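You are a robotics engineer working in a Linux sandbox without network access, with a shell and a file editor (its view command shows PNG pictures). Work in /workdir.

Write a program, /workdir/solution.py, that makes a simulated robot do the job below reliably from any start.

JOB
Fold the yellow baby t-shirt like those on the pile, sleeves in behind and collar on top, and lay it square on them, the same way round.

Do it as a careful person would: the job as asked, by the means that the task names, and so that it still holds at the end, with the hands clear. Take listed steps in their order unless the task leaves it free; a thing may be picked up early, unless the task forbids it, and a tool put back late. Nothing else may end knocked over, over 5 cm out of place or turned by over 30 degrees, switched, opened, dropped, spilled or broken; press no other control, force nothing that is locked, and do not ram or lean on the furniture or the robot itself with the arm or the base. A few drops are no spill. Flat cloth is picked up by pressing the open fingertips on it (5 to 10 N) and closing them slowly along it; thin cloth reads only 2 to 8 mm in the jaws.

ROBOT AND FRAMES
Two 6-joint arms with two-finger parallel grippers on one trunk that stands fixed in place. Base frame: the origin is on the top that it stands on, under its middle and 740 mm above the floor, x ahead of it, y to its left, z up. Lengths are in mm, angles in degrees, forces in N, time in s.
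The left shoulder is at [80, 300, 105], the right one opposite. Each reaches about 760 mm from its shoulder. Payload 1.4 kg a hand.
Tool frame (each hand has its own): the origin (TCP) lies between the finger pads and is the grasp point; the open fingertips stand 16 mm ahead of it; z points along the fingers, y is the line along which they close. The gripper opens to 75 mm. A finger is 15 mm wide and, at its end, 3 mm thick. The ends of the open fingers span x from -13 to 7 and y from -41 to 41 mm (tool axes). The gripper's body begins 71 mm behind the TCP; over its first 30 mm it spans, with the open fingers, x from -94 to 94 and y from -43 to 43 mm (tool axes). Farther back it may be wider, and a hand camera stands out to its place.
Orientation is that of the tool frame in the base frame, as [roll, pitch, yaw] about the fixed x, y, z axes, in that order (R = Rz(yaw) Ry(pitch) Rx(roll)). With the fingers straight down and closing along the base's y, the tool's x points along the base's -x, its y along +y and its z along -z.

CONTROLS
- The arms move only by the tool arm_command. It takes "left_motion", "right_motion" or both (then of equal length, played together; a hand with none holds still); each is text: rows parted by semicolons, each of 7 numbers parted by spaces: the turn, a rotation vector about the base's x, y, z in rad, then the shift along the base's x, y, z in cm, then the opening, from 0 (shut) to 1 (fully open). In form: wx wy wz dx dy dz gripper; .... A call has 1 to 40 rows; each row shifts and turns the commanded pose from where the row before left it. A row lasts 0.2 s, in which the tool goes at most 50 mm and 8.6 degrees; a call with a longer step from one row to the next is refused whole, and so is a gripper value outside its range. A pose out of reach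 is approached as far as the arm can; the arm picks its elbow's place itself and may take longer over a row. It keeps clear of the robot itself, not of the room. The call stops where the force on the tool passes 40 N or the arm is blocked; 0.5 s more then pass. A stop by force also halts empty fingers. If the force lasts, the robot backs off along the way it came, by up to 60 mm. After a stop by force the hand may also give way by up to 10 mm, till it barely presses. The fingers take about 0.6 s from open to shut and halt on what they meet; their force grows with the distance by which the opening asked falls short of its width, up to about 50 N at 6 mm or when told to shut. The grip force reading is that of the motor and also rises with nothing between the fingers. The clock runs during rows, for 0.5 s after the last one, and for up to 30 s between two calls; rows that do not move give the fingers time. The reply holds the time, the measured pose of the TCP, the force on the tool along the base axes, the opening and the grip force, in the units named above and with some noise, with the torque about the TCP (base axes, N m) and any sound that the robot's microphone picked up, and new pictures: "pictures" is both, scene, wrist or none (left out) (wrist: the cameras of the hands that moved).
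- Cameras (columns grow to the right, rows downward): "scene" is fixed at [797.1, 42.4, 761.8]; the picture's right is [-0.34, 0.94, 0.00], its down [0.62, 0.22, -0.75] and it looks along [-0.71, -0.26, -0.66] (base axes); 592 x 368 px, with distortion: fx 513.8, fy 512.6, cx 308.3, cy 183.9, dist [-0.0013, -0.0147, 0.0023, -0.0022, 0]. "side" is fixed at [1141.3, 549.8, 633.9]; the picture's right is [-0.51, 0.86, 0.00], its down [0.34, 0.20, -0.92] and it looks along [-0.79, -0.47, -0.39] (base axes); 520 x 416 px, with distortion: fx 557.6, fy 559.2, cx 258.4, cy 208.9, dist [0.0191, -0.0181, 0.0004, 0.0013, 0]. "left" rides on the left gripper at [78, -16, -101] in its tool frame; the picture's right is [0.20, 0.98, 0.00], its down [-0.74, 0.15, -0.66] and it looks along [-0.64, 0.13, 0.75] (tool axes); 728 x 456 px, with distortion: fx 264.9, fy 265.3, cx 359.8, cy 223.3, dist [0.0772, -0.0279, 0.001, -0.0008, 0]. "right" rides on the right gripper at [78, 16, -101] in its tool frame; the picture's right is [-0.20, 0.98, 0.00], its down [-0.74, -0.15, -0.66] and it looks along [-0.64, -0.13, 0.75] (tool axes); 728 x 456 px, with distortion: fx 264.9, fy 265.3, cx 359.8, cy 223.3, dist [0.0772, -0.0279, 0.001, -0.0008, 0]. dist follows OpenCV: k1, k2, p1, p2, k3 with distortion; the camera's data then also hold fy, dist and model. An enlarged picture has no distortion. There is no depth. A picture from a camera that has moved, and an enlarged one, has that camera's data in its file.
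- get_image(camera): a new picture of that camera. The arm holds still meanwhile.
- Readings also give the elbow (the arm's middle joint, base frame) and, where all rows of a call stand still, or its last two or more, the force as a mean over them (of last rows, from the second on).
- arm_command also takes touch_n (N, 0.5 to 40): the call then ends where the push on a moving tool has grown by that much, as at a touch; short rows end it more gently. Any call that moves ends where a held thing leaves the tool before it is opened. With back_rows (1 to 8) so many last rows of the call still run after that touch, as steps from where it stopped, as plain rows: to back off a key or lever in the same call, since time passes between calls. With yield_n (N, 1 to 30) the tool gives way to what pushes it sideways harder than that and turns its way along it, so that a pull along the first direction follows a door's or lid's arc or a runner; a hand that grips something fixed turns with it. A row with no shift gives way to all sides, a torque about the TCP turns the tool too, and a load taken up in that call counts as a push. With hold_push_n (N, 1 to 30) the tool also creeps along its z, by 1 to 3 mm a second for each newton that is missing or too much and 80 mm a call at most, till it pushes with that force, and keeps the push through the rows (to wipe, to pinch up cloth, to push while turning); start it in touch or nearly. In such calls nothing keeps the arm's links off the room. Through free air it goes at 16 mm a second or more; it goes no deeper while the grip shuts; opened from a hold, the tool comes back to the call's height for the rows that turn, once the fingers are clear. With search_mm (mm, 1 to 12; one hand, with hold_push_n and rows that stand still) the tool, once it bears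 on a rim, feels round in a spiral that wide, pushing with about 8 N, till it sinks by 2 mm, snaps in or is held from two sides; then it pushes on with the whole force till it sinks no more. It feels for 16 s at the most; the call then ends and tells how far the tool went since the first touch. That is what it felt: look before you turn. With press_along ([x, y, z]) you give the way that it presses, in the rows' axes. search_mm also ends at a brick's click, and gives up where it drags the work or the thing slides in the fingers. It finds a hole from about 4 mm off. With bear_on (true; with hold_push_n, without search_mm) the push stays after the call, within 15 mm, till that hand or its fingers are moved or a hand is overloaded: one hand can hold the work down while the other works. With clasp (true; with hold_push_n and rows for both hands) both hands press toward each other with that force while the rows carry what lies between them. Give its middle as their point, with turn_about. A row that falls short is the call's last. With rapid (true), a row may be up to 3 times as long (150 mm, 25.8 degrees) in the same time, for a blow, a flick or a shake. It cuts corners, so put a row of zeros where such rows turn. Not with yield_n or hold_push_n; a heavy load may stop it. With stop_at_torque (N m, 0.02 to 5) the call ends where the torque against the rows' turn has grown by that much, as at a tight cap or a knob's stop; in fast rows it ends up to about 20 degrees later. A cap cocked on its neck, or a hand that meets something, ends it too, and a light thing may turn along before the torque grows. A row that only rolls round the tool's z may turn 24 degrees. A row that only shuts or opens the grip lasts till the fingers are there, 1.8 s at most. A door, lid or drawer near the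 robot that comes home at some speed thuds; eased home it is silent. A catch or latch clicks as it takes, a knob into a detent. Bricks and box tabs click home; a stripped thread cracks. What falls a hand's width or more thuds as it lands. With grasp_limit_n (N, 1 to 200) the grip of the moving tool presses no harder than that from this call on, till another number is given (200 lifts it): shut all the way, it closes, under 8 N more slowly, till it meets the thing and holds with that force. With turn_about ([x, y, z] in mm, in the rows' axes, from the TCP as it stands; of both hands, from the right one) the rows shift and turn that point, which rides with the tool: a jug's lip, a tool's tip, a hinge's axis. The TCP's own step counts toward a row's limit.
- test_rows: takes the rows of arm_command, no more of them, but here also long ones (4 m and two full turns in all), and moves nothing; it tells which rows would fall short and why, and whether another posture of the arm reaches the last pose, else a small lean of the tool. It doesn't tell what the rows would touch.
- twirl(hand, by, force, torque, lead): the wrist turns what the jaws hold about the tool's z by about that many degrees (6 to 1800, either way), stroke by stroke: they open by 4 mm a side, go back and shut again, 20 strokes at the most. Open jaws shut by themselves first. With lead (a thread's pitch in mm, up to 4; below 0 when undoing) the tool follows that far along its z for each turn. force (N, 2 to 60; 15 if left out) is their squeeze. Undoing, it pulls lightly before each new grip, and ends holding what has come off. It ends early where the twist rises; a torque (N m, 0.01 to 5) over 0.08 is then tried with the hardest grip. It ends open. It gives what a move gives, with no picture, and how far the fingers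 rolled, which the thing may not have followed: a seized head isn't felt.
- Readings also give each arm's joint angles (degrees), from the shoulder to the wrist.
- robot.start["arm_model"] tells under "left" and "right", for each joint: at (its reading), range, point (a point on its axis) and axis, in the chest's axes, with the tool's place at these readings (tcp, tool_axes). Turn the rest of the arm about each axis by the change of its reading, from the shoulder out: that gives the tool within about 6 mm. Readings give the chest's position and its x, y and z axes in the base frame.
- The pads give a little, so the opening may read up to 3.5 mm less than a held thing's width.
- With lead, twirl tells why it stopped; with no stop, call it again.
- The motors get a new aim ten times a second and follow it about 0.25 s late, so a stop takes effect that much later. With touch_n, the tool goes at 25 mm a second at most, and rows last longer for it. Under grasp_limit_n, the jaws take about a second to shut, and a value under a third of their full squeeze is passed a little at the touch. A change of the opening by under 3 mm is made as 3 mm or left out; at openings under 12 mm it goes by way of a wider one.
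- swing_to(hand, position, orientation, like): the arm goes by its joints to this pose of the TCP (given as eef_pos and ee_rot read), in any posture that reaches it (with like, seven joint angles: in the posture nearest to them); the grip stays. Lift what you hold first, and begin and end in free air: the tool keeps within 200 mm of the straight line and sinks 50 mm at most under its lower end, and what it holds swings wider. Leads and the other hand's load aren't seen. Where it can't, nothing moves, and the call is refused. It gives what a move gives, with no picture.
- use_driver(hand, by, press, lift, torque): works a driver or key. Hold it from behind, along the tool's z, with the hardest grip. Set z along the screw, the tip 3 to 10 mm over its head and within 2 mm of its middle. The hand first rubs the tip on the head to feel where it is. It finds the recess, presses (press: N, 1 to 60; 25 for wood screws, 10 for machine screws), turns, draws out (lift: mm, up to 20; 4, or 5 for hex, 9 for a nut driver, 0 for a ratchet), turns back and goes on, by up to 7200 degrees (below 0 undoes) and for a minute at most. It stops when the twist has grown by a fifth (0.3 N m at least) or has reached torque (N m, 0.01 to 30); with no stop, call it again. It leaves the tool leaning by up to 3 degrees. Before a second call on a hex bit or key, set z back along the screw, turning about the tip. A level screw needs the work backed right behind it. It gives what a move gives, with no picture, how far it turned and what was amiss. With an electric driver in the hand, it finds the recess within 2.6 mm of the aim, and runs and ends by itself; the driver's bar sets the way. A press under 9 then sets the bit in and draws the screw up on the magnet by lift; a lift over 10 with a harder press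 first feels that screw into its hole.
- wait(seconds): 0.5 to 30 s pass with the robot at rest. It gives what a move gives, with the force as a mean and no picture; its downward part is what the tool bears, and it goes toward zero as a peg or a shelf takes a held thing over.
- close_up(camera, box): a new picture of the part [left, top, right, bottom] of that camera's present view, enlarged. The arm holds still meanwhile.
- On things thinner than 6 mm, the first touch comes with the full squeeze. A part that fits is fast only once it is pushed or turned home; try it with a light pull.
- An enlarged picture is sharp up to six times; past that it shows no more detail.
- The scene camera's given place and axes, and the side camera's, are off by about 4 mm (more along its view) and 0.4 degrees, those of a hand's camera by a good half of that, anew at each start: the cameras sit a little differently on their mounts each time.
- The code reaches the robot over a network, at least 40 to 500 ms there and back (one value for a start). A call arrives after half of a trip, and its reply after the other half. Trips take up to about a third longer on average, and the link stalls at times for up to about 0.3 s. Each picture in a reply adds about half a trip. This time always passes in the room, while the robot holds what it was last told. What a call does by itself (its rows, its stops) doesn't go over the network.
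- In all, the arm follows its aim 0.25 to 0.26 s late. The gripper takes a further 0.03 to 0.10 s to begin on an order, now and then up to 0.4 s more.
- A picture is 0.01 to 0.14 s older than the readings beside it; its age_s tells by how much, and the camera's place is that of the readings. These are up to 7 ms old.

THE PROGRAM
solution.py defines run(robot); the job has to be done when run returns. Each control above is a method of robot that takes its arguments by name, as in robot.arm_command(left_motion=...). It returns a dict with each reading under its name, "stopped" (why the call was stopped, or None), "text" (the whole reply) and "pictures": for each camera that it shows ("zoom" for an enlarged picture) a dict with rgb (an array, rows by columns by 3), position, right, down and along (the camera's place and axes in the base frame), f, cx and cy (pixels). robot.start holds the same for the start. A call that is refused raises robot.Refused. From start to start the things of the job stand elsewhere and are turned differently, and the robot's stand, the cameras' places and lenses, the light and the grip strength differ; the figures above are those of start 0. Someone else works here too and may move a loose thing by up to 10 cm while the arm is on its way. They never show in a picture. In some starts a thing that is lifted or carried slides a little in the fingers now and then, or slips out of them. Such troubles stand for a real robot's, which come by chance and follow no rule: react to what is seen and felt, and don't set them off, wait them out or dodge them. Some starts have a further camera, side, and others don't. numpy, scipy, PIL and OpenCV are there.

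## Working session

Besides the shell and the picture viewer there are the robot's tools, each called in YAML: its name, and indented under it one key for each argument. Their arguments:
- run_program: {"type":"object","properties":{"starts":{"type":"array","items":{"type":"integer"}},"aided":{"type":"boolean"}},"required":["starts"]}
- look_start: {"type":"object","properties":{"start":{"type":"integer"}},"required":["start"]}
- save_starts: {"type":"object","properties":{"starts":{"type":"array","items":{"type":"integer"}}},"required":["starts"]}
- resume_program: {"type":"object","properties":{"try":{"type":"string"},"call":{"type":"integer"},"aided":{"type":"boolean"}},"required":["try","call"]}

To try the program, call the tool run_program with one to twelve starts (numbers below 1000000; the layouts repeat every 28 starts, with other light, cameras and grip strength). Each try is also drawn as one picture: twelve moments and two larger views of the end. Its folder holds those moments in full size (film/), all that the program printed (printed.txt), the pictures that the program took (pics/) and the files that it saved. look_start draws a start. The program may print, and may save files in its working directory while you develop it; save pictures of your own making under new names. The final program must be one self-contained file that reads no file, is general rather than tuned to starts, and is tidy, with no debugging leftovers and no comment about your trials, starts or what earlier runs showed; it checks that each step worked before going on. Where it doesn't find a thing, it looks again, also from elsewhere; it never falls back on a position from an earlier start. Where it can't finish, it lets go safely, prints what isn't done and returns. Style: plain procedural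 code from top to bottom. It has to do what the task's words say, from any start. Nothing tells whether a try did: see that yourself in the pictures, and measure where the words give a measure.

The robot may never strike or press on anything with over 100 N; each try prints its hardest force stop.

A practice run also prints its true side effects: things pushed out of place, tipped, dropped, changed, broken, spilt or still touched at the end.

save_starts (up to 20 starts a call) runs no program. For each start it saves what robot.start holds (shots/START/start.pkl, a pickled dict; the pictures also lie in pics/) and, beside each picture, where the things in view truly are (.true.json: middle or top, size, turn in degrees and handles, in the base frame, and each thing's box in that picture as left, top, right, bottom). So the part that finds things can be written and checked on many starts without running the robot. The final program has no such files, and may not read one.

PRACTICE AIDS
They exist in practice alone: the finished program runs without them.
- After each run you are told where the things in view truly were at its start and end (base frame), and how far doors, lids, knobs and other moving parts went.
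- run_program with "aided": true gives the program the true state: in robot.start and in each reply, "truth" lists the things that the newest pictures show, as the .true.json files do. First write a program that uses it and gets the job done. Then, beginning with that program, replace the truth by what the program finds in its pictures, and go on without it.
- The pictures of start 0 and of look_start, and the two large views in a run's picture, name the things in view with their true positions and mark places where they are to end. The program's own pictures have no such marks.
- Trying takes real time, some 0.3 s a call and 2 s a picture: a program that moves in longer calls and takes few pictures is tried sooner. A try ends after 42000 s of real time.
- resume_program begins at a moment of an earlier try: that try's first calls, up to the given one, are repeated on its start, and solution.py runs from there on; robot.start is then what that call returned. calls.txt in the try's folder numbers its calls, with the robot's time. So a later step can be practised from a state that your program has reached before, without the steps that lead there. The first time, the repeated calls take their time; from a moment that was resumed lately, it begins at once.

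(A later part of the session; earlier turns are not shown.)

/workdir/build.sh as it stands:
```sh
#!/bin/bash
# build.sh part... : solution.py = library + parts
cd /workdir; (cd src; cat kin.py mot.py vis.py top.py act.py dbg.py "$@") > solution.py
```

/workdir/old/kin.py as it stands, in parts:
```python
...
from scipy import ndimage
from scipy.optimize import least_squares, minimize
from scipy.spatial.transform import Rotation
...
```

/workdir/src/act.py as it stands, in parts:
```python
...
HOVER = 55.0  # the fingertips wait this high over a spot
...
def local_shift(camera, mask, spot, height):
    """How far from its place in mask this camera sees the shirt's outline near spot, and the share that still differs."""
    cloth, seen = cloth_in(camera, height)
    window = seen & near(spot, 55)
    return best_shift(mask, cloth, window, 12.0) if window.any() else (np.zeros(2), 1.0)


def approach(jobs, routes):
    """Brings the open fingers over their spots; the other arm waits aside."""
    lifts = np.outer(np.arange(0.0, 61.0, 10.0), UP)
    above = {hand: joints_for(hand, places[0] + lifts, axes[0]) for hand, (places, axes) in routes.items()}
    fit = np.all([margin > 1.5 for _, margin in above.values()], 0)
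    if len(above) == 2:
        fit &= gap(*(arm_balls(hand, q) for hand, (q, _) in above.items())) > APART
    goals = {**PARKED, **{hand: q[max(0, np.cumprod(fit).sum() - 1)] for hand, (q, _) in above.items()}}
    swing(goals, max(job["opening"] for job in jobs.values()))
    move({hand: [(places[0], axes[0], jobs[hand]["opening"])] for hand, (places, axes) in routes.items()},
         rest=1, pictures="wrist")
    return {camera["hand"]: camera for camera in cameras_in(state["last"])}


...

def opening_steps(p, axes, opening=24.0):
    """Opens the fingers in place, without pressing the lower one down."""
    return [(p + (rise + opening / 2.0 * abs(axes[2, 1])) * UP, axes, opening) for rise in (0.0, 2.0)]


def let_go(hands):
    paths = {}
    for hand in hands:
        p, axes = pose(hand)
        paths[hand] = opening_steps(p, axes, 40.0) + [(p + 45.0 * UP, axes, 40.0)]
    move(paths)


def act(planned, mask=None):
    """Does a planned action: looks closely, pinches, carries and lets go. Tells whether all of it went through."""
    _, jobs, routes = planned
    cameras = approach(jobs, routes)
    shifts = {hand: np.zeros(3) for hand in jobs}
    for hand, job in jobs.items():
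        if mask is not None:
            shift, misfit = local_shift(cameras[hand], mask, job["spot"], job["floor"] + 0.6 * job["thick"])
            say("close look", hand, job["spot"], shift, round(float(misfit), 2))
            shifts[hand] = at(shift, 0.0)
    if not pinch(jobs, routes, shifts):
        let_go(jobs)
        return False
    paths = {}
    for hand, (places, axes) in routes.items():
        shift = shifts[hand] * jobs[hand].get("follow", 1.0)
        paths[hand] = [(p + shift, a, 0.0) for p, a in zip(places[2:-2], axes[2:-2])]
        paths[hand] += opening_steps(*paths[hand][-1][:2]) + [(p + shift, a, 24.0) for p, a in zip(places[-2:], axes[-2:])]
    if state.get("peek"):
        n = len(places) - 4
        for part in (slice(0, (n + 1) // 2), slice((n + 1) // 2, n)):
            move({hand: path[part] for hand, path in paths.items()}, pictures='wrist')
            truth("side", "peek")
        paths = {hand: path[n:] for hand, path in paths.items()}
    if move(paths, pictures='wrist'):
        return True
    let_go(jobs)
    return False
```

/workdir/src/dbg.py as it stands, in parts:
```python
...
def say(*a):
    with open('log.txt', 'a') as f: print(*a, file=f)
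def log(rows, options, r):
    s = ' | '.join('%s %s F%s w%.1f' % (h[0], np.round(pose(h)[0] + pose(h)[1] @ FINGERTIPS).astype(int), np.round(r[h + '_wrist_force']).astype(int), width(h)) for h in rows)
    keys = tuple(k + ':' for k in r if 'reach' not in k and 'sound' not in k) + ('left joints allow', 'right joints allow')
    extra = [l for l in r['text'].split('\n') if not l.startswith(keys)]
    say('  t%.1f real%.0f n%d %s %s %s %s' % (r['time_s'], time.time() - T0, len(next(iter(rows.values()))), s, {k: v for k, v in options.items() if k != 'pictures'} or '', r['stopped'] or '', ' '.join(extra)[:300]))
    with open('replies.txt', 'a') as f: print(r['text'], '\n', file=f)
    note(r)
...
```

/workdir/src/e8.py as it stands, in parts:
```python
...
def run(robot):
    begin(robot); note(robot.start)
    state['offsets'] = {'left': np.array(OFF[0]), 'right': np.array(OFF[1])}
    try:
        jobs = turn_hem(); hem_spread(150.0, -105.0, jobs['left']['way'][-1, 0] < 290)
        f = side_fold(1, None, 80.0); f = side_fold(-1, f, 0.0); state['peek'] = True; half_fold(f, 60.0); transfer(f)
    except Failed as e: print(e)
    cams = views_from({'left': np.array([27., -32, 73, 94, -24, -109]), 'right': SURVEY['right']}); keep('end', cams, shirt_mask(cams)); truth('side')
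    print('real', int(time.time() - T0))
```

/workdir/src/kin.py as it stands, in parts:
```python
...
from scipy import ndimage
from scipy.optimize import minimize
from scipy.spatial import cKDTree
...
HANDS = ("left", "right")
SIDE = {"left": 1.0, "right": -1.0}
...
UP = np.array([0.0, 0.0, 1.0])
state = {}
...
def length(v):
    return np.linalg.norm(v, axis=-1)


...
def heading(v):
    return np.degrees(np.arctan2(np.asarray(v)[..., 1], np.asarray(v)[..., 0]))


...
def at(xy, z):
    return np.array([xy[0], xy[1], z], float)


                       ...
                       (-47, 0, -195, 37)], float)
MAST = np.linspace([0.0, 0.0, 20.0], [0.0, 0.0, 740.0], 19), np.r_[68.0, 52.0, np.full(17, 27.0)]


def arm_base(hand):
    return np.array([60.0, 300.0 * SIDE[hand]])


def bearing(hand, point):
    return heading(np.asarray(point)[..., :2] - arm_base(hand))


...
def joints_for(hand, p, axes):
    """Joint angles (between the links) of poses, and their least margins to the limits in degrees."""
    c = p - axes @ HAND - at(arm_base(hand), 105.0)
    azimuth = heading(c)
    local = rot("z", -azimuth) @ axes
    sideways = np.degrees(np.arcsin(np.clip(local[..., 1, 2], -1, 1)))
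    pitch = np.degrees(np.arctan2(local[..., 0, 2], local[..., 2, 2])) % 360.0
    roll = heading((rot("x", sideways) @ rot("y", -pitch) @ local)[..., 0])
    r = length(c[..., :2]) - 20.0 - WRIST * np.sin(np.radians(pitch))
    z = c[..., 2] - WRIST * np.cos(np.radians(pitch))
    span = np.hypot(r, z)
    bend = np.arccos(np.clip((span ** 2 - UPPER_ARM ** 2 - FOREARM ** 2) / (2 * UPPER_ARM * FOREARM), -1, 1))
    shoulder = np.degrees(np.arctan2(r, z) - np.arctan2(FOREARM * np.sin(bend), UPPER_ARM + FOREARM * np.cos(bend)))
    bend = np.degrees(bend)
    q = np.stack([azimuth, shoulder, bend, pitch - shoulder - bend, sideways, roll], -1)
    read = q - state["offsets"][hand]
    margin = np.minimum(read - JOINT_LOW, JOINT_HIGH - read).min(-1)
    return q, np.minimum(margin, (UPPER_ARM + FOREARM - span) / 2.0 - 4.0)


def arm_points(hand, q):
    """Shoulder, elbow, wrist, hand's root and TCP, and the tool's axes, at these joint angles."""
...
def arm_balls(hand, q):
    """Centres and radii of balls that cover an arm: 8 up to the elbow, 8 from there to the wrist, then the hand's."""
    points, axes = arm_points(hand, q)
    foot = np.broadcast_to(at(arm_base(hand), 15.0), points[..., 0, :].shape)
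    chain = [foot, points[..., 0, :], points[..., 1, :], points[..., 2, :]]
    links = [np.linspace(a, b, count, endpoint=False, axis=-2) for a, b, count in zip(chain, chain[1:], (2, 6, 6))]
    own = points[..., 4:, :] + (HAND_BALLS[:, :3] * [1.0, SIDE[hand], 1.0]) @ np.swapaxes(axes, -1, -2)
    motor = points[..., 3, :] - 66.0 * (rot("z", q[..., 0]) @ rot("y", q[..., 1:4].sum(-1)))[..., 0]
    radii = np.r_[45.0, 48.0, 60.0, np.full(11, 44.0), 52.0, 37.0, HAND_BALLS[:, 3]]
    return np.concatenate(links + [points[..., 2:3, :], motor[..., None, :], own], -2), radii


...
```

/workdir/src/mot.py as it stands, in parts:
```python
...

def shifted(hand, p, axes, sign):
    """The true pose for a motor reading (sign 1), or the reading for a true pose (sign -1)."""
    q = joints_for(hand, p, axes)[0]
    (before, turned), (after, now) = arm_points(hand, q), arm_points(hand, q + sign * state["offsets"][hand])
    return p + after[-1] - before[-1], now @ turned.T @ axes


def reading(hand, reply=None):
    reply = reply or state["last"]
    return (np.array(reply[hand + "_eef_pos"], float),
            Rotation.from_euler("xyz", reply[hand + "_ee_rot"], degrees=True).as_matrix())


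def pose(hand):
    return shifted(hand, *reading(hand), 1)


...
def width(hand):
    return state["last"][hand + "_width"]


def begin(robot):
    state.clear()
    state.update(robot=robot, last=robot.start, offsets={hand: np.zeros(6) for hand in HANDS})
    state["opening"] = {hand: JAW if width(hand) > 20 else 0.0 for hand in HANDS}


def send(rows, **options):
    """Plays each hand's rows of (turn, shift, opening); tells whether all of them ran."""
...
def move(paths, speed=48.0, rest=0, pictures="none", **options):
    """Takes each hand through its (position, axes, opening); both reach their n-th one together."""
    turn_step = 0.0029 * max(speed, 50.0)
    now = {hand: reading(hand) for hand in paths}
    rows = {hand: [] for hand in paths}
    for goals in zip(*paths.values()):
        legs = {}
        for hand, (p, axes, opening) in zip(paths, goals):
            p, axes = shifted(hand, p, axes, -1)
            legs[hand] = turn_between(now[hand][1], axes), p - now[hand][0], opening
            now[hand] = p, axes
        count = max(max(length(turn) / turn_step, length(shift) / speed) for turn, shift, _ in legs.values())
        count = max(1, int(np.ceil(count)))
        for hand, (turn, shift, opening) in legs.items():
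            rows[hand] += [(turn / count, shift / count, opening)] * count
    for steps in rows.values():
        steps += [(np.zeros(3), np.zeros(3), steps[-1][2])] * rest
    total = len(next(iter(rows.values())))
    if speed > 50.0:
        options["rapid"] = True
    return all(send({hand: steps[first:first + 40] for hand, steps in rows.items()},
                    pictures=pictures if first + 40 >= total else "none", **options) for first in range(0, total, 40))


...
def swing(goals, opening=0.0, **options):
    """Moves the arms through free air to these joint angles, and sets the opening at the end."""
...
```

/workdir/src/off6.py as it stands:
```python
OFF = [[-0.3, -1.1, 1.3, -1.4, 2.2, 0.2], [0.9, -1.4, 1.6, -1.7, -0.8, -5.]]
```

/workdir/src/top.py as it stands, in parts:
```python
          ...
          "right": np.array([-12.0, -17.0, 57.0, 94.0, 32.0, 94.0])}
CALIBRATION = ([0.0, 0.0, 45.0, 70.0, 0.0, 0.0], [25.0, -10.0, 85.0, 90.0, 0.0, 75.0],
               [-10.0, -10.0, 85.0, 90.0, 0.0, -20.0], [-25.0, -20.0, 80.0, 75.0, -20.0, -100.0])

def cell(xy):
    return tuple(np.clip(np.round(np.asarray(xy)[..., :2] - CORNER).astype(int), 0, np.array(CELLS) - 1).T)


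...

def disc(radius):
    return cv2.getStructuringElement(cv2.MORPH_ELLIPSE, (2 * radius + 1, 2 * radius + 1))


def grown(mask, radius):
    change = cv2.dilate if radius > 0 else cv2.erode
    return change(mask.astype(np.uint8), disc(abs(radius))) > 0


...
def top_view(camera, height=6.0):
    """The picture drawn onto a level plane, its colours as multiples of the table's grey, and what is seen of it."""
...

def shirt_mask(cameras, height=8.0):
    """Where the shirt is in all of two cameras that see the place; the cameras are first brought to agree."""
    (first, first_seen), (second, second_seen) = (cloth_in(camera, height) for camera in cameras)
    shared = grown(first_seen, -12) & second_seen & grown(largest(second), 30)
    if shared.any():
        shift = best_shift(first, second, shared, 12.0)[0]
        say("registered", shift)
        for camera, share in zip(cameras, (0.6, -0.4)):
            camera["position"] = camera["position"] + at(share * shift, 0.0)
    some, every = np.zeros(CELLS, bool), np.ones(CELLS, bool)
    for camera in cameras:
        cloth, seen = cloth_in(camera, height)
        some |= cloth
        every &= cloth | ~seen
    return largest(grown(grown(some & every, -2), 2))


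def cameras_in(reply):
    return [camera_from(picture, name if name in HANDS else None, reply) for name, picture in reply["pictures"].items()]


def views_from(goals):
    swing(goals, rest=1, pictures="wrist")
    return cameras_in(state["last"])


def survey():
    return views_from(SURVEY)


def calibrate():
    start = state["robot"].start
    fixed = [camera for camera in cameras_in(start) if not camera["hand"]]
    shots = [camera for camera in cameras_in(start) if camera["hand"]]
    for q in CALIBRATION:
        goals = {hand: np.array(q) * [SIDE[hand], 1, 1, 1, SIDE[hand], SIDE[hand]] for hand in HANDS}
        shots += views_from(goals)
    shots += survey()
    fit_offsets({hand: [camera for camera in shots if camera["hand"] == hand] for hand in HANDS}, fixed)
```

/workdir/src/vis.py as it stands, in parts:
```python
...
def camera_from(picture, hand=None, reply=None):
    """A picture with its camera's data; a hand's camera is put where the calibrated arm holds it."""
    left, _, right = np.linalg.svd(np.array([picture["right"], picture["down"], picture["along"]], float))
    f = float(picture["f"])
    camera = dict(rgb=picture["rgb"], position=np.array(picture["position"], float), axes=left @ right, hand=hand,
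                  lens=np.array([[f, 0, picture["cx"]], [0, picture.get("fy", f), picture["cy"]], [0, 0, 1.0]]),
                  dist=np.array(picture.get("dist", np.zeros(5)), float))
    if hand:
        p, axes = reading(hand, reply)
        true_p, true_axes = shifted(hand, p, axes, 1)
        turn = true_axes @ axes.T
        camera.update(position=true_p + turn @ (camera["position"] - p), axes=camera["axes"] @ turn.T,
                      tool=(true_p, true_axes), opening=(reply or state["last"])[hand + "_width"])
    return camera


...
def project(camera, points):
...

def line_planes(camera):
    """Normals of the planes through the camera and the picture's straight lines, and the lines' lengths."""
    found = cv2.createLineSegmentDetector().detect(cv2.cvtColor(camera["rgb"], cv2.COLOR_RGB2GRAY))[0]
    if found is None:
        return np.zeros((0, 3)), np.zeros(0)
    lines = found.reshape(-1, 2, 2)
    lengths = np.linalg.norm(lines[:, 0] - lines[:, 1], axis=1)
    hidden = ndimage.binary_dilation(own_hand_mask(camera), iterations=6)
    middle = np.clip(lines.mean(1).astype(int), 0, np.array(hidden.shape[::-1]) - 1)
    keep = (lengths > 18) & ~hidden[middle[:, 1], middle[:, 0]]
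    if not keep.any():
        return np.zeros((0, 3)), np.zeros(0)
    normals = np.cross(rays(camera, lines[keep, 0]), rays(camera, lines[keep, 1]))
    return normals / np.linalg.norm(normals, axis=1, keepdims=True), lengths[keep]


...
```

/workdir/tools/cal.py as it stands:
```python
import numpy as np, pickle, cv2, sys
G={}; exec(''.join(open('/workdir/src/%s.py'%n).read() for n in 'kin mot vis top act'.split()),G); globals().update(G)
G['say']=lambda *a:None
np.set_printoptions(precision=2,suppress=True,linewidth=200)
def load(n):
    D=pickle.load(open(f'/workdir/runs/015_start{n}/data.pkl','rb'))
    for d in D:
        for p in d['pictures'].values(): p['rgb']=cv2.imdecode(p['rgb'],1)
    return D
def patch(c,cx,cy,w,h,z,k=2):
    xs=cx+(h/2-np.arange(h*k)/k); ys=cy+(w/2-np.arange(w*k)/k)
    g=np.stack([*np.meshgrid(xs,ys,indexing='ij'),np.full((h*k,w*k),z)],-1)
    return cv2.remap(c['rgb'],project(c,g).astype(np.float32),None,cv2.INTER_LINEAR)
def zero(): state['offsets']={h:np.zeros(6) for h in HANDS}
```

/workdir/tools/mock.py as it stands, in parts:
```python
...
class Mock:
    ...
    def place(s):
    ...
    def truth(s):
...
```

```bash
cd /workdir
mkdir -p old/v2; cp src/*.py old/v2/
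python3 - <<'EOF'
import re
s=open('src/kin.py').read()
s=s.replace('''def arm_base(hand):
    return np.array([60.0, 300.0 * SIDE[hand]])


def bearing(hand, point):
    return heading(np.asarray(point)[..., :2] - arm_base(hand))
''','''def arm_base(hand):
    return np.array([60.0, 300.0 * SIDE[hand], 105.0]) + state["errors"][hand][FOOT_SHIFT]


def bearing(hand, point):
    return heading(np.asarray(point)[..., :2] - arm_base(hand)[:2])
''')
s=s.replace('at(arm_base(hand), 105.0)','arm_base(hand)').replace('at(arm_base(hand), 15.0)','arm_base(hand) - 90.0 * UP')
s=s.replace('state["offsets"][hand]','state["errors"][hand][JOINT_OFFSETS]')
s=s.replace('''np.r_[68.0, 52.0, np.full(17, 27.0)]
''','''np.r_[68.0, 52.0, np.full(17, 27.0)]
# How an arm and its camera differ from what the readings tell, and the usual sizes of these errors.
JOINT_OFFSETS, FOOT_SHIFT, CAMERA_TURN, CAMERA_SHIFT = slice(0, 6), slice(6, 9), slice(9, 12), slice(12, 15)
USUAL_ERRORS = np.array([0.5, 1.0, 1.0, 4.0, 2.0, 4.0, 15.0, 5.0, 5.0, 0.3, 0.3, 0.3, 3.0, 3.0, 3.0])
''')
s=s.replace('from scipy.optimize import minimize','from scipy.optimize import least_squares')
open('src/kin.py','w').write(s)
s=open('src/mot.py').read()
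a=s.index('def shifted'); b=s.index('def reading')
s=s[:a]+'''def offset(hand, p, axes, sign):
    """The pose to which the joints' offsets (sign 1) or their reverse (sign -1) take this one."""
    q = joints_for(hand, p, axes)[0]
    points, turns = arm_points(hand, np.array([q, q + sign * state["errors"][hand][JOINT_OFFSETS]]))
    return p + points[1, -1] - points[0, -1], turns[1] @ turns[0].T @ axes


def as_read(hand, p, axes):
    p, axes = offset(hand, p, axes, -1)
    return p - state["errors"][hand][FOOT_SHIFT], axes


'''+s[b:]
s=s.replace('''def pose(hand):
    return shifted(hand, *reading(hand), 1)
''','''def pose(hand, reply=None):
    p, axes = reading(hand, reply)
    return offset(hand, p + state["errors"][hand][FOOT_SHIFT], axes, 1)
''').replace('shifted(hand, p, axes, -1)','as_read(hand, p, axes)').replace('offsets={hand: np.zeros(6) for hand in HANDS}','errors={hand: 0.0 * USUAL_ERRORS for hand in HANDS}')
open('src/mot.py','w').write(s)
s=open('src/vis.py').read()
s=s.replace('''        true_p, true_axes = shifted(hand, p, axes, 1)
        turn = true_axes @ axes.T
        camera.update(position=true_p + turn @ (camera["position"] - p), axes=camera["axes"] @ turn.T,
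                      tool=(true_p, true_axes), opening=(reply or state["last"])[hand + "_width"])
''','''        true_p, true_axes = pose(hand, reply)
        errors = state["errors"][hand]
        turn = true_axes @ Rotation.from_rotvec(errors[CAMERA_TURN], degrees=True).as_matrix() @ axes.T
        camera.update(position=true_p + true_axes @ (axes.T @ (camera["position"] - p) + errors[CAMERA_SHIFT]),
                      axes=camera["axes"] @ turn.T, tool=(true_p, true_axes), opening=(reply or state["last"])[hand + "_width"])
''')
a=s.index('def line_planes')
s=s[:a]+'''def cameras_in(reply):
    return [camera_from(picture, name if name in HANDS else None, reply) for name, picture in reply["pictures"].items()]


def views_from(goals):
    swing(goals, rest=2, pictures="wrist")
    return cameras_in(state["last"])


def disc(radius):
    return cv2.getStructuringElement(cv2.MORPH_ELLIPSE, (2 * radius + 1, 2 * radius + 1))


# ---------------------------------------------------------------- calibration on the holes in the arms' base plates

HOLES = np.array([[(60.0 + x, middle + y, 2.0) for x in (-20, 20) for y in (-20, 20)] for middle in (-370, -230, 230, 370)])
PLATE_VIEWS = np.array([(20, -14, 105, 84, -31, -63), (10, 13, 78, 91, -41, -76), (11, -20, 115, 83, 34, 73),
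                        (-35, 2, 96, 87, -40, 19), (-41, -9, 89, 81, -4, 25), (-60, -30, 102, 61, -23, 35),
                        (-69, -33, 117, 44, 4, 43), (-55, -12, 108, 84, 38, 75), (-70, -24, 97, 90, 2, 95),
                        (-65, -19, 39, 92, 7, 65)], float)


def holes_in(camera, square):
    """The pixels of a square of four bright holes, or None."""
    corner = square.mean(0) - [85.0, 85.0, 0.0]
    pixels = project(camera, corner + np.stack(np.indices((171, 171, 1)), -1)[:, :, 0]).astype(np.float32)
    light = np.log(camera["rgb"].mean(2, dtype=np.float32) + 5.0)
    light = cv2.GaussianBlur(cv2.remap(light, pixels, None, cv2.INTER_LINEAR, borderValue=9.0), (0, 0), 1.2)
    contrast = light - cv2.dilate(light, disc(7) - np.pad(disc(6), 1))
    dots = []
    for i, j in np.argwhere(((contrast > 0.06) & (light == cv2.dilate(light, disc(4))))[4:-4, 4:-4]):
        dot = np.maximum(light[i:i + 9, j:j + 9] - (light - 0.6 * contrast)[i + 4, j + 4], 0.0)
        dots.append(corner + at(np.add(ndimage.center_of_mass(dot), (i, j)), 0.0))
    dots = np.array(dots)
    for dot in dots:
        found = dots[length((square - square[0] + dot)[:, None] - dots).argmin(1)]
        if length(found - found.mean(0) - square + square.mean(0)).max() < 5.0:
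            return project(camera, found)
    return None


def calibrate():
    """Finds each arm's errors; tells whether they explain the pictures."""
    replies = []
    for q in PLATE_VIEWS:
        views_from({hand: q * [SIDE[hand], 1, 1, 1, SIDE[hand], SIDE[hand]] for hand in HANDS})
        replies.append(state["last"])

    def misses(shares, hand, seen):
        state["errors"][hand] = shares * USUAL_ERRORS
        return np.concatenate([(project(camera_from(reply["pictures"][hand], hand, reply), square) - pixels).ravel() / 0.7
                               for reply, square, pixels in seen] + [shares])

    good = True
    for hand in HANDS:
        for tolerance in (4.0, 1.5):
            seen = [(reply, square, holes_in(camera_from(reply["pictures"][hand], hand, reply), square))
                    for reply in replies for square in HOLES]
            seen = [sight for sight in seen if sight[2] is not None]
            fit = least_squares(misses, state["errors"][hand] / USUAL_ERRORS, args=(hand, seen), loss="soft_l1", f_scale=tolerance)
            left = misses(fit.x, hand, seen)
        say("calibrated", hand, len(seen), np.median(np.abs(left)), np.abs(left).max(), state["errors"][hand].round(2).tolist())
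        good &= len(seen) >= 4 and np.median(np.abs(left)) < 1.5
    return good
'''
open('src/vis.py','w').write(s)
s=open('src/top.py').read()
a=s.index('CALIBRATION ='); b=s.index('def cell')
s=s[:a]+'\n\n'+s[b:]
a=s.index('def disc'); b=s.index('def grown'); s=s[:a]+s[b:]
a=s.index('def cameras_in'); b=s.index('def survey'); s=s[:a]+s[b:]
s=s[:s.index('\n\ndef calibrate')]
a=s.index('def shirt_mask'); b=s.index('    some, every')
s=s[:a]+'''def shirt_mask(cameras, height=8.0):
    """Where the shirt is in all cameras that see the place."""
'''+s[b:]
open('src/top.py','w').write(s)
EOF
sed -i "s/def zero(): .*/def zero(): state['errors']={h:0*USUAL_ERRORS for h in HANDS}/" tools/cal.py
cat > /tmp/a6.py <<'EOF'
exec(open('/workdir/tools/cal.py').read())
import time
G['say']=print; E={}; ims=[]
for n in (0,2,5,6,7,9,11,14):
    D=load(n); zero(); it=iter(D[5:15])
    def vf(g): state['last']=next(it)
    G['views_from']=vf; t=time.time(); print(n,calibrate(),time.time()-t); E[n]={h:state['errors'][h].round(3).tolist() for h in HANDS}
    state['last']=D[15]; cams=cameras_in(D[15]); v=[top_view(c,1.0)[0] for c in cams]
    im=np.clip(np.stack([v[0][...,2],v[1][...,2],v[1][...,2]],-1)*130,0,255).astype(np.uint8).copy()
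    for t in D[3]['truth']:
        for p in t.get('own_corners',[]):
            c=cell(p); cv2.circle(im,(int(c[1]),int(c[0])),2,(0,255,0) if p[2]<4 else (255,255,0),-1)
    (x0,y0),(x1,y1)=cell([20,-420]),cell([520,100]); ims.append(im[x0:x1,y0:y1][::-1,::-1])
import json; json.dump(E,open('/workdir/tools/errors.json','w'))
cv2.imwrite('/workdir/view/a.png',np.vstack([np.hstack(ims[:4]),np.hstack(ims[4:])])[:,:,::-1])
EOF
python3 /tmp/a6.py
```

```text
calibrated left 12 0.511290497115624 3.279619410404605 [0.08, 0.22, 1.01, -3.07, -0.75, 2.13, -7.75, 0.09, 2.17, 0.04, -0.01, -0.03, -1.53, 2.32, -2.52]
calibrated right 13 0.4831933293088471 2.8683141895196704 [0.2, 0.69, 0.34, 4.19, -0.28, 1.93, 19.71, -3.82, -7.59, -0.03, 0.32, -0.03, 1.77, 2.02, -8.6]
0 True 2.489933490753174
calibrated left 13 0.36143348858867547 2.818331235522124 [0.74, 0.57, 0.36, -1.43, -2.44, -1.71, -3.79, 3.78, -0.27, -0.18, -0.03, -0.03, 5.42, 0.15, -8.45]
calibrated right 12 0.5440336786296842 2.972723893124437 [-0.58, 1.14, 0.29, -0.4, 2.28, 1.83, 0.43, -4.64, -2.72, 0.11, -0.05, 0.04, 1.01, -1.45, -7.16]
2 True 2.5609419345855713
calibrated left 7 0.5468371765760237 3.278810593457775 [0.23, 0.01, 1.36, -2.85, -0.36, 2.93, -5.23, -2.57, 1.93, -0.27, 0.83, 0.05, -9.84, -1.42, -0.68]
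calibrated right 12 0.3872801075676437 3.4377970847149952 [-0.39, 0.46, 0.66, -1.1, 0.68, -2.75, -0.74, 0.77, -1.17, -0.02, -0.1, -0.01, -2.5, -0.32, -4.31]
5 True 2.145772695541382
calibrated left 12 0.3546797122490425 2.943054455687335 [-0.48, 0.24, 0.26, -1.42, 1.83, 0.03, -4.68, -0.84, -2.32, -0.11, 0.05, -0.01, 3.4, 0.3, -8.83]
calibrated right 11 0.6439149064523723 2.7417143866053357 [0.03, 0.5, 0.8, -2.56, -1.07, -4.96, -6.28, 5.43, -0.85, 0.19, 0.44, -0.04, 2.64, 1.47, -8.23]
6 True 2.406198263168335
calibrated left 9 0.2971172641371465 1.990505290647529 [0.38, 0.55, 0.48, -1.97, -0.9, -4.69, -5.85, 5.01, 0.14, 0.14, -0.06, 0.03, 2.01, -3.17, -5.97]
calibrated right 12 0.3641683372253673 2.8407124581339387 [0.26, 0.32, 0.33, 1.09, -1.09, -5.24, 6.6, 3.23, -0.87, -0.12, 0.14, 0.01, 1.5, -1.55, -8.52]
7 True 2.345667839050293
calibrated left 10 0.40093199115683814 1.4983331403398485 [0.11, 0.28, 0.44, -2.03, -0.26, -0.51, -6.1, 2.62, 0.5, -0.25, 0.07, -0.02, -4.49, 1.5, 1.2]
calibrated right 10 0.4763537923447205 2.0705012372979223 [0.08, 1.0, 0.4, -4.15, -0.38, 0.44, -14.63, -0.47, 1.7, -0.06, 0.14, 0.02, 3.85, -0.59, -4.51]
9 True 2.505572557449341
calibrated left 13 0.3682900258438135 2.0480043386150526 [0.03, 0.48, 0.65, 2.37, -0.42, -1.3, 13.41, 1.68, -5.0, 0.19, 0.03, 0.01, -0.44, -0.78, -3.73]
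calibrated right 12 0.4716360483960866 2.2588782875115094 [-0.06, 0.76, 0.6, 1.46, -0.03, 0.37, 9.31, -2.07, -3.87, 0.09, 0.0, 0.01, -1.04, -0.75, -6.62]
11 True 2.5727269649505615
calibrated left 6 0.19833513876814585 1.2841071488181577 [-0.03, -0.16, -0.06, -3.86, 0.14, -0.12, -14.1, 2.93, -2.61, -0.17, -0.01, -0.02, -1.0, 0.99, -3.85]
calibrated right 9 0.8290627750371219 2.0170716562869626 [-0.58, 1.6, -0.14, -4.97, 0.99, 5.04, -21.33, -4.82, 1.38, -0.07, -0.3, 0.03, 4.12, 0.19, -4.26]
14 True 2.1008682250976562
```

View /workdir/view/a.png

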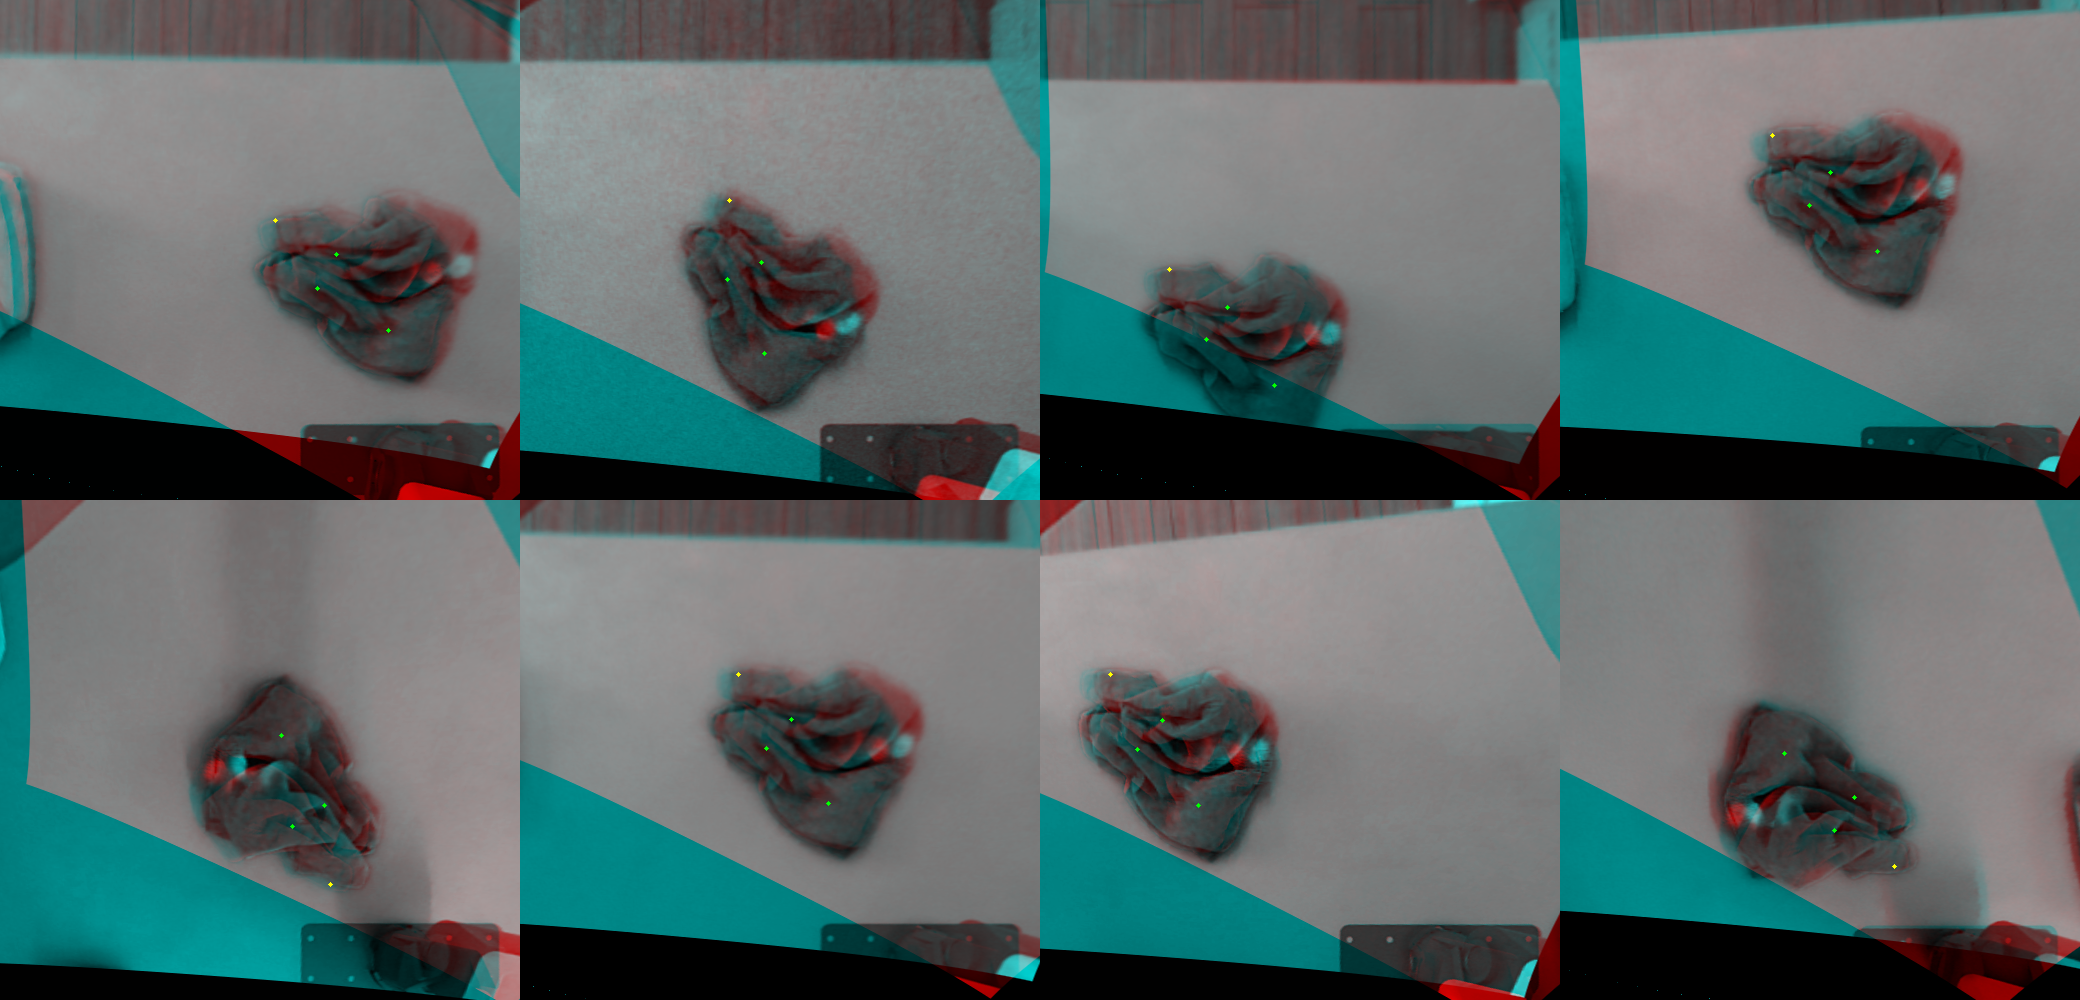

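```bash
cd /workdir; python3 - <<'EOF'
import json
E=json.load(open('tools/errors.json'))
open('src/off6.py','w').write('OFF = %r\n'%E['6'])
s=open('src/act.py').read()
a=s.index('    swing(goals, max(job["opening"]'); b=s.index('def opening_steps')
s=s[:a]+'''    swing(goals, max(job["opening"] for job in jobs.values()), rest=2, pictures="wrist")
    return {camera["hand"]: camera for camera in cameras_in(state["last"])}


def pinch(jobs, routes):
    """Presses the open fingertips on the cloth and closes them along it; tells whether each hand has got some."""
    move({hand: [(places[1] + height * UP, axes[1], jobs[hand]["opening"]) for height in (HOVER, 24.0, 5.0)]
          for hand, (places, axes) in routes.items()})
    rows = {}
    for hand, job in jobs.items():
        along = at(job["inward"], 0.0)
        rows[hand] = [(np.zeros(3), 0.5 * along * side, job["opening"]) for side in (-1, 1, -1)]
        rows[hand] += [(np.zeros(3), 0.08 * job["opening"] * along, share * job["opening"]) for share in (0.75, 0.5, 0.25, 0.0, 0.0)]
    if not send(rows, hold_push_n=state.get("push", 7.0), pictures='wrist'):
        move({hand: [(pose(hand)[0] + dz * UP, pose(hand)[1], 0.0) for dz in (0.5, 1.0, 1.5)] for hand in jobs})
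    return all(width(hand) > 1.0 for hand in jobs)


'''+s[b:]
a=s.index('def act(')
s=s[:a]+'''def act(planned, mask=None):
    """Does a planned action: looks closely, pinches, carries and lets go. Tells whether all of it went through."""
    _, jobs, routes = planned
    cameras = approach(jobs, routes)
    for hand, job in jobs.items():
        if mask is not None:
            shift, misfit = local_shift(cameras[hand], mask, job["spot"], job["floor"] + 0.6 * job["thick"])
            say("close look", hand, job["spot"], shift, round(float(misfit), 2))
    if not pinch(jobs, routes):
        let_go(jobs)
        return False
    paths = {}
    for hand, (places, axes) in routes.items():
        paths[hand] = [(p, a, 0.0) for p, a in zip(places[2:-2], axes[2:-2])]
        paths[hand] += opening_steps(*paths[hand][-1][:2]) + [(p, a, 24.0) for p, a in zip(places[-2:], axes[-2:])]
    if state.get("peek"):
        n = len(places) - 4
        for part in (slice(0, (n + 1) // 2), slice((n + 1) // 2, n)):
            move({hand: path[part] for hand, path in paths.items()}, pictures='wrist')
            truth("side", "peek")
        paths = {hand: path[n:] for hand, path in paths.items()}
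    if move(paths, pictures='wrist'):
        return True
    let_go(jobs)
    return False
'''
open('src/act.py','w').write(s)
s=open('src/e8.py').read()
s=s.replace("state['offsets'] = {'left': np.array(OFF[0]), 'right': np.array(OFF[1])}","state['errors'] = {h: np.array(OFF[h]) for h in HANDS}")
open('src/e8.py','w').write(s)
EOF
./build.sh off6.py e8.py; cat tools/mock.py | head -60; timeout 500 python3 tools/mock.py 6 2>&1 | tail
```

```text
"""Kinematic stand-in for the robot, to catch code errors and bad poses."""
import sys, pickle, os, runpy, numpy as np, cv2
sys.path.insert(0,'/workdir/tools'); sys.path.insert(0,'/workdir/src')
import kin, cam as C
from scipy.spatial.transform import Rotation as Rot
R=[(0,122),(195,122),(195,162),(250,190),(295,103),(325,43),(315,0)]
SHIRT=np.array(R+[(u,-v) for u,v in R[::-1]],float)
def clipv(P,lo,hi): return np.c_[P[:,0],np.clip(P[:,1],lo,hi)]
X0,YC=[float(v) for v in os.environ.get('PLACE','150,-100').split(',')]
F=np.array([X0,YC]); D=np.array([0,80])
SCENES=[np.c_[390-np.minimum(SHIRT[:,0],230),SHIRT[:,1]-130],np.c_[290+SHIRT[:,1],15-np.minimum(SHIRT[:,0],200)],SHIRT+F,clipv(SHIRT,-200,75)+F+D,clipv(SHIRT,-73,73)+F+D,np.c_[np.maximum(SHIRT[:,0],155)-60,clipv(SHIRT,-77,77)[:,1]]+F+D]
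class Mock:
    class Refused(Exception): pass
    def __init__(s,n,poly=None):
        s.start=pickle.load(open(f'/workdir/shots/{n}/start.pkl','rb')); s.t=0; s.held=0; s.rng=np.random.default_rng(n)
        s.p={h:np.array(s.start[h+'_eef_pos']) for h in kin.HANDS}; s.R={h:Rot.from_euler('xyz',s.start[h+'_ee_rot'],degrees=True).as_matrix() for h in kin.HANDS}
        s.p0=dict(s.p); s.R0=dict(s.R); s.w={h:75. for h in kin.HANDS}; s.place(); s.calls=0; s.scene=0; s.holding=False
        import json,glob
        s.pile=[t for f in glob.glob(f'/workdir/shots/{n}/pics/*.true.json') for t in json.load(open(f))['things'] if t['name'].startswith('folded') and t['centre'][2]>20]
    def place(s):
        a=s.rng.normal(0,12); s.M=kin.rot('z',a)[:2,:2]; s.o=np.array([150,-130])+s.rng.normal(0,10,2)
    def truth(s):
        w=lambda p:(list(s.M@np.array(p,float)+s.o)+[2.])
        return [dict(name='baby t-shirt',own_corners=[[*SCENES[min(s.scene,len(SCENES)-1)][i],2.] for i in (0,-1,3,-4)],neck=w((320,0)),centre=w((160,0)),lies_open=0.7,top_z=10)]+s.pile[:1]
    def pic(s,name):
        c=dict(s.start['pictures'][name])
        if name in s.p:
            T=s.R[name]@s.R0[name].T; c['position']=s.p[name]+T@(c['position']-s.p0[name])
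            for k in('right','down','along'): c[k]=T@c[k]
        H,W=c['rgb'].shape[:2]; im=np.full((H,W,3),(130,126,118),np.uint8)
        def fill(P,z,col):
            P=np.concatenate([np.linspace(a,b,12) for a,b in zip(P,np.roll(P,-1,0))]); uv=C.project(c,np.c_[P,np.full(len(P),z)]); uv=uv[uv[:,0]>-5e3]
            if len(uv)>2: cv2.fillPoly(im,[uv.astype(np.int32)],col)
        for t in s.pile[:1]: fill(np.array([(-81,-89),(81,-89),(81,89),(-81,89)])@kin.rot('z',t['yaw'])[:2,:2].T+t['centre'][:2],40,(145,158,128))
        fill(SCENES[min(s.scene,len(SCENES)-1)],5,(190,150,70)); c['rgb']=im; return c
    def reply(s,pics=()):
        r=dict(stopped=None,text='',time_s=s.t,pictures={n:s.pic(n) for n in pics},truth=s.truth())
        for h in s.p: r.update({h+'_eef_pos':list(s.p[h]),h+'_ee_rot':list(Rot.from_matrix(s.R[h]).as_euler('xyz',degrees=True)),h+'_width':s.w[h],h+'_wrist_force':[0,0,0],h+'_grip_force':0})
        return r
    def arm_command(s,left_motion=None,right_motion=None,pictures='none',rapid=False,**kw):
        M={h:np.array([[float(v) for v in r.split()] for r in m.split(';')]) for h,m in(('left',left_motion),('right',right_motion)) if m}
        n={len(m) for m in M.values()}; assert len(n)==1 and max(n)<=40; n=max(n); k=3 if rapid else 1; s.calls+=1; st=None; warn={}
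        for i in range(n):
            for h,m in M.items():
                r=m[i]; assert np.linalg.norm(r[3:6])<=5*k+1e-3 and np.linalg.norm(r[:3])<=0.1501*k and 0<=r[6]<=1,(h,r)
                s.p[h]=s.p[h]+r[3:6]*10; s.R[h]=Rot.from_rotvec(r[:3]).as_matrix()@s.R[h]; s.w[h]=r[6]*75
                q,mg=G['joints_for'](h,*G['shifted'](h,s.p[h],s.R[h],1))
                if mg<-1.5: warn[h,'joint']=(i,q.round(),round(mg),s.p[h].round())
                rm=G['room_for'](h,*G['shifted'](h,s.p[h],s.R[h],1))
                if rm<min(mg,0)-1: warn[h,'self']=(i,round(rm*2+10),s.p[h].round())
                b=G['arm_balls'](h,q)
                if (b[0][17:,2]-b[1][17:]).min()<0: warn[h,'table']=(i,s.p[h].round())
            g=G['gap'](*[G['arm_balls'](h,G['joints_for'](h,s.p[h],s.R[h])[0]) for h in s.p])
            if g<5: warn['arms']=(i,round(g),s.p['left'].round(),s.p['right'].round())
        if 'hold_push_n' in kw:
            s.scene+=1; s.holding=True
            for h in M: s.w[h]=4.0
        if s.holding: s.held+=n*0.2+0.7
        if min(s.w[h] for h in M)>10: s.holding=False
        for k,v in warn.items(): print('WARN call',s.calls,k,v)
Traceback (most recent call last):
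  File "/workdir/tools/mock.py", line 72, in <module>
    m=Mock(int(n)); G['run'](m); print('mock',n,'t',round(m.t),'held',round(m.held),'calls',m.calls)
                    ~~~~~~~~^^^
  File "<string>", line 810, in run
IndexError: only integers, slices (`:`), ellipsis (`...`), numpy.newaxis (`None`) and integer or boolean arrays are valid indices
```

```bash
cd /workdir; sed -n 60,80p tools/mock.py; sed -i "s/G\['shifted'\](h,s.p\[h\],s.R\[h\],1)/G['offset'](h,s.p[h],s.R[h],1)/g" tools/mock.py
```

```text
        for k,v in warn.items(): print('WARN call',s.calls,k,v)
        s.t+=n*0.2+0.7
        r=s.reply({'none':[],'wrist':list(M),'scene':['scene'],'both':['scene']+list(M)}[pictures]); r['stopped']=st; return r
    def get_image(s,camera): return dict(pictures={camera:s.pic(camera)},text='',stopped=None,truth=s.truth())
    def close_up(s,camera,box):
        c=s.pic(camera); l,t,r,b=box; k=c['rgb'].shape[1]/(r-l); c['rgb']=cv2.resize(c['rgb'][int(t):int(b),int(l):int(r)],None,fx=k,fy=k)
        c['f']*=k; c['cx']=(c['cx']-l)*k; c['cy']=(c['cy']-t)*k; c.pop('fy'); c.pop('dist'); return dict(pictures={'zoom':c},text='',stopped=None)
    def wait(s,seconds): s.t+=seconds; return s.reply()
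if __name__=='__main__':
    os.makedirs('/tmp/mock',exist_ok=True); os.chdir('/tmp/mock'); os.system('rm -f /tmp/mock/*')
    G={}; exec(open('/workdir/solution.py').read(),G); G['OFF']=np.zeros((2,6)); G['fit_offsets']=lambda a,b:G['state'].update(room_yaw=0.0)
    for n in sys.argv[1:]:
        m=Mock(int(n)); G['run'](m); print('mock',n,'t',round(m.t),'held',round(m.held),'calls',m.calls)
```

```bash
cd /workdir; sed -i "s/G\['OFF'\]=np.zeros((2,6)); G\['fit_offsets'\].*/G['OFF']={h:np.zeros(15) for h in kin.HANDS}; G['calibrate']=lambda:True/" tools/mock.py; timeout 500 python3 tools/mock.py 6 2>&1 | tail
```

```text
real 4
mock 6 t 113 held 51 calls 36
```

resume_program:
  try: "008_start6"
  call: 37
  aided: true

```text
start 6: the program ran to its end; ended at 169 s after 26 calls; force stops 0; side effects: none; picture: runs/016_start6/film.png
truly, at the start (base frame, mm): baby t-shirt middle [324.0, -192.0, 28.0], its own corners (two of the hem, then the upper outer ends) [[347.0, -171.0, 1.0], [314.0, -150.0, 1.0], [268.0, -218.0, 1.0], [384.0, -113.0, 24.0]], the middle of its top edge [387.0, -243.0, 8.0], 25% lying open; folded baby t-shirt middle [275.0, 166.0, 30.0], turned 95.0 degrees; folded baby t-shirt middle [279.0, 164.0, 10.0], turned 92.0 degrees
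truly, at the end (base frame, mm): baby t-shirt middle [290.0, -84.0, 7.0], its own corners (two of the hem, then the upper outer ends) [[133.0, -128.0, 2.0], [124.0, -48.0, 15.0], [392.0, -81.0, 22.0], [338.0, -254.0, 7.0]], the middle of its top edge [451.0, -65.0, 2.0], 61% lying open; folded baby t-shirt middle [275.0, 166.0, 30.0], turned 95.0 degrees; folded baby t-shirt middle [279.0, 164.0, 10.0], turned 92.0 degrees
slip side
real 388
```

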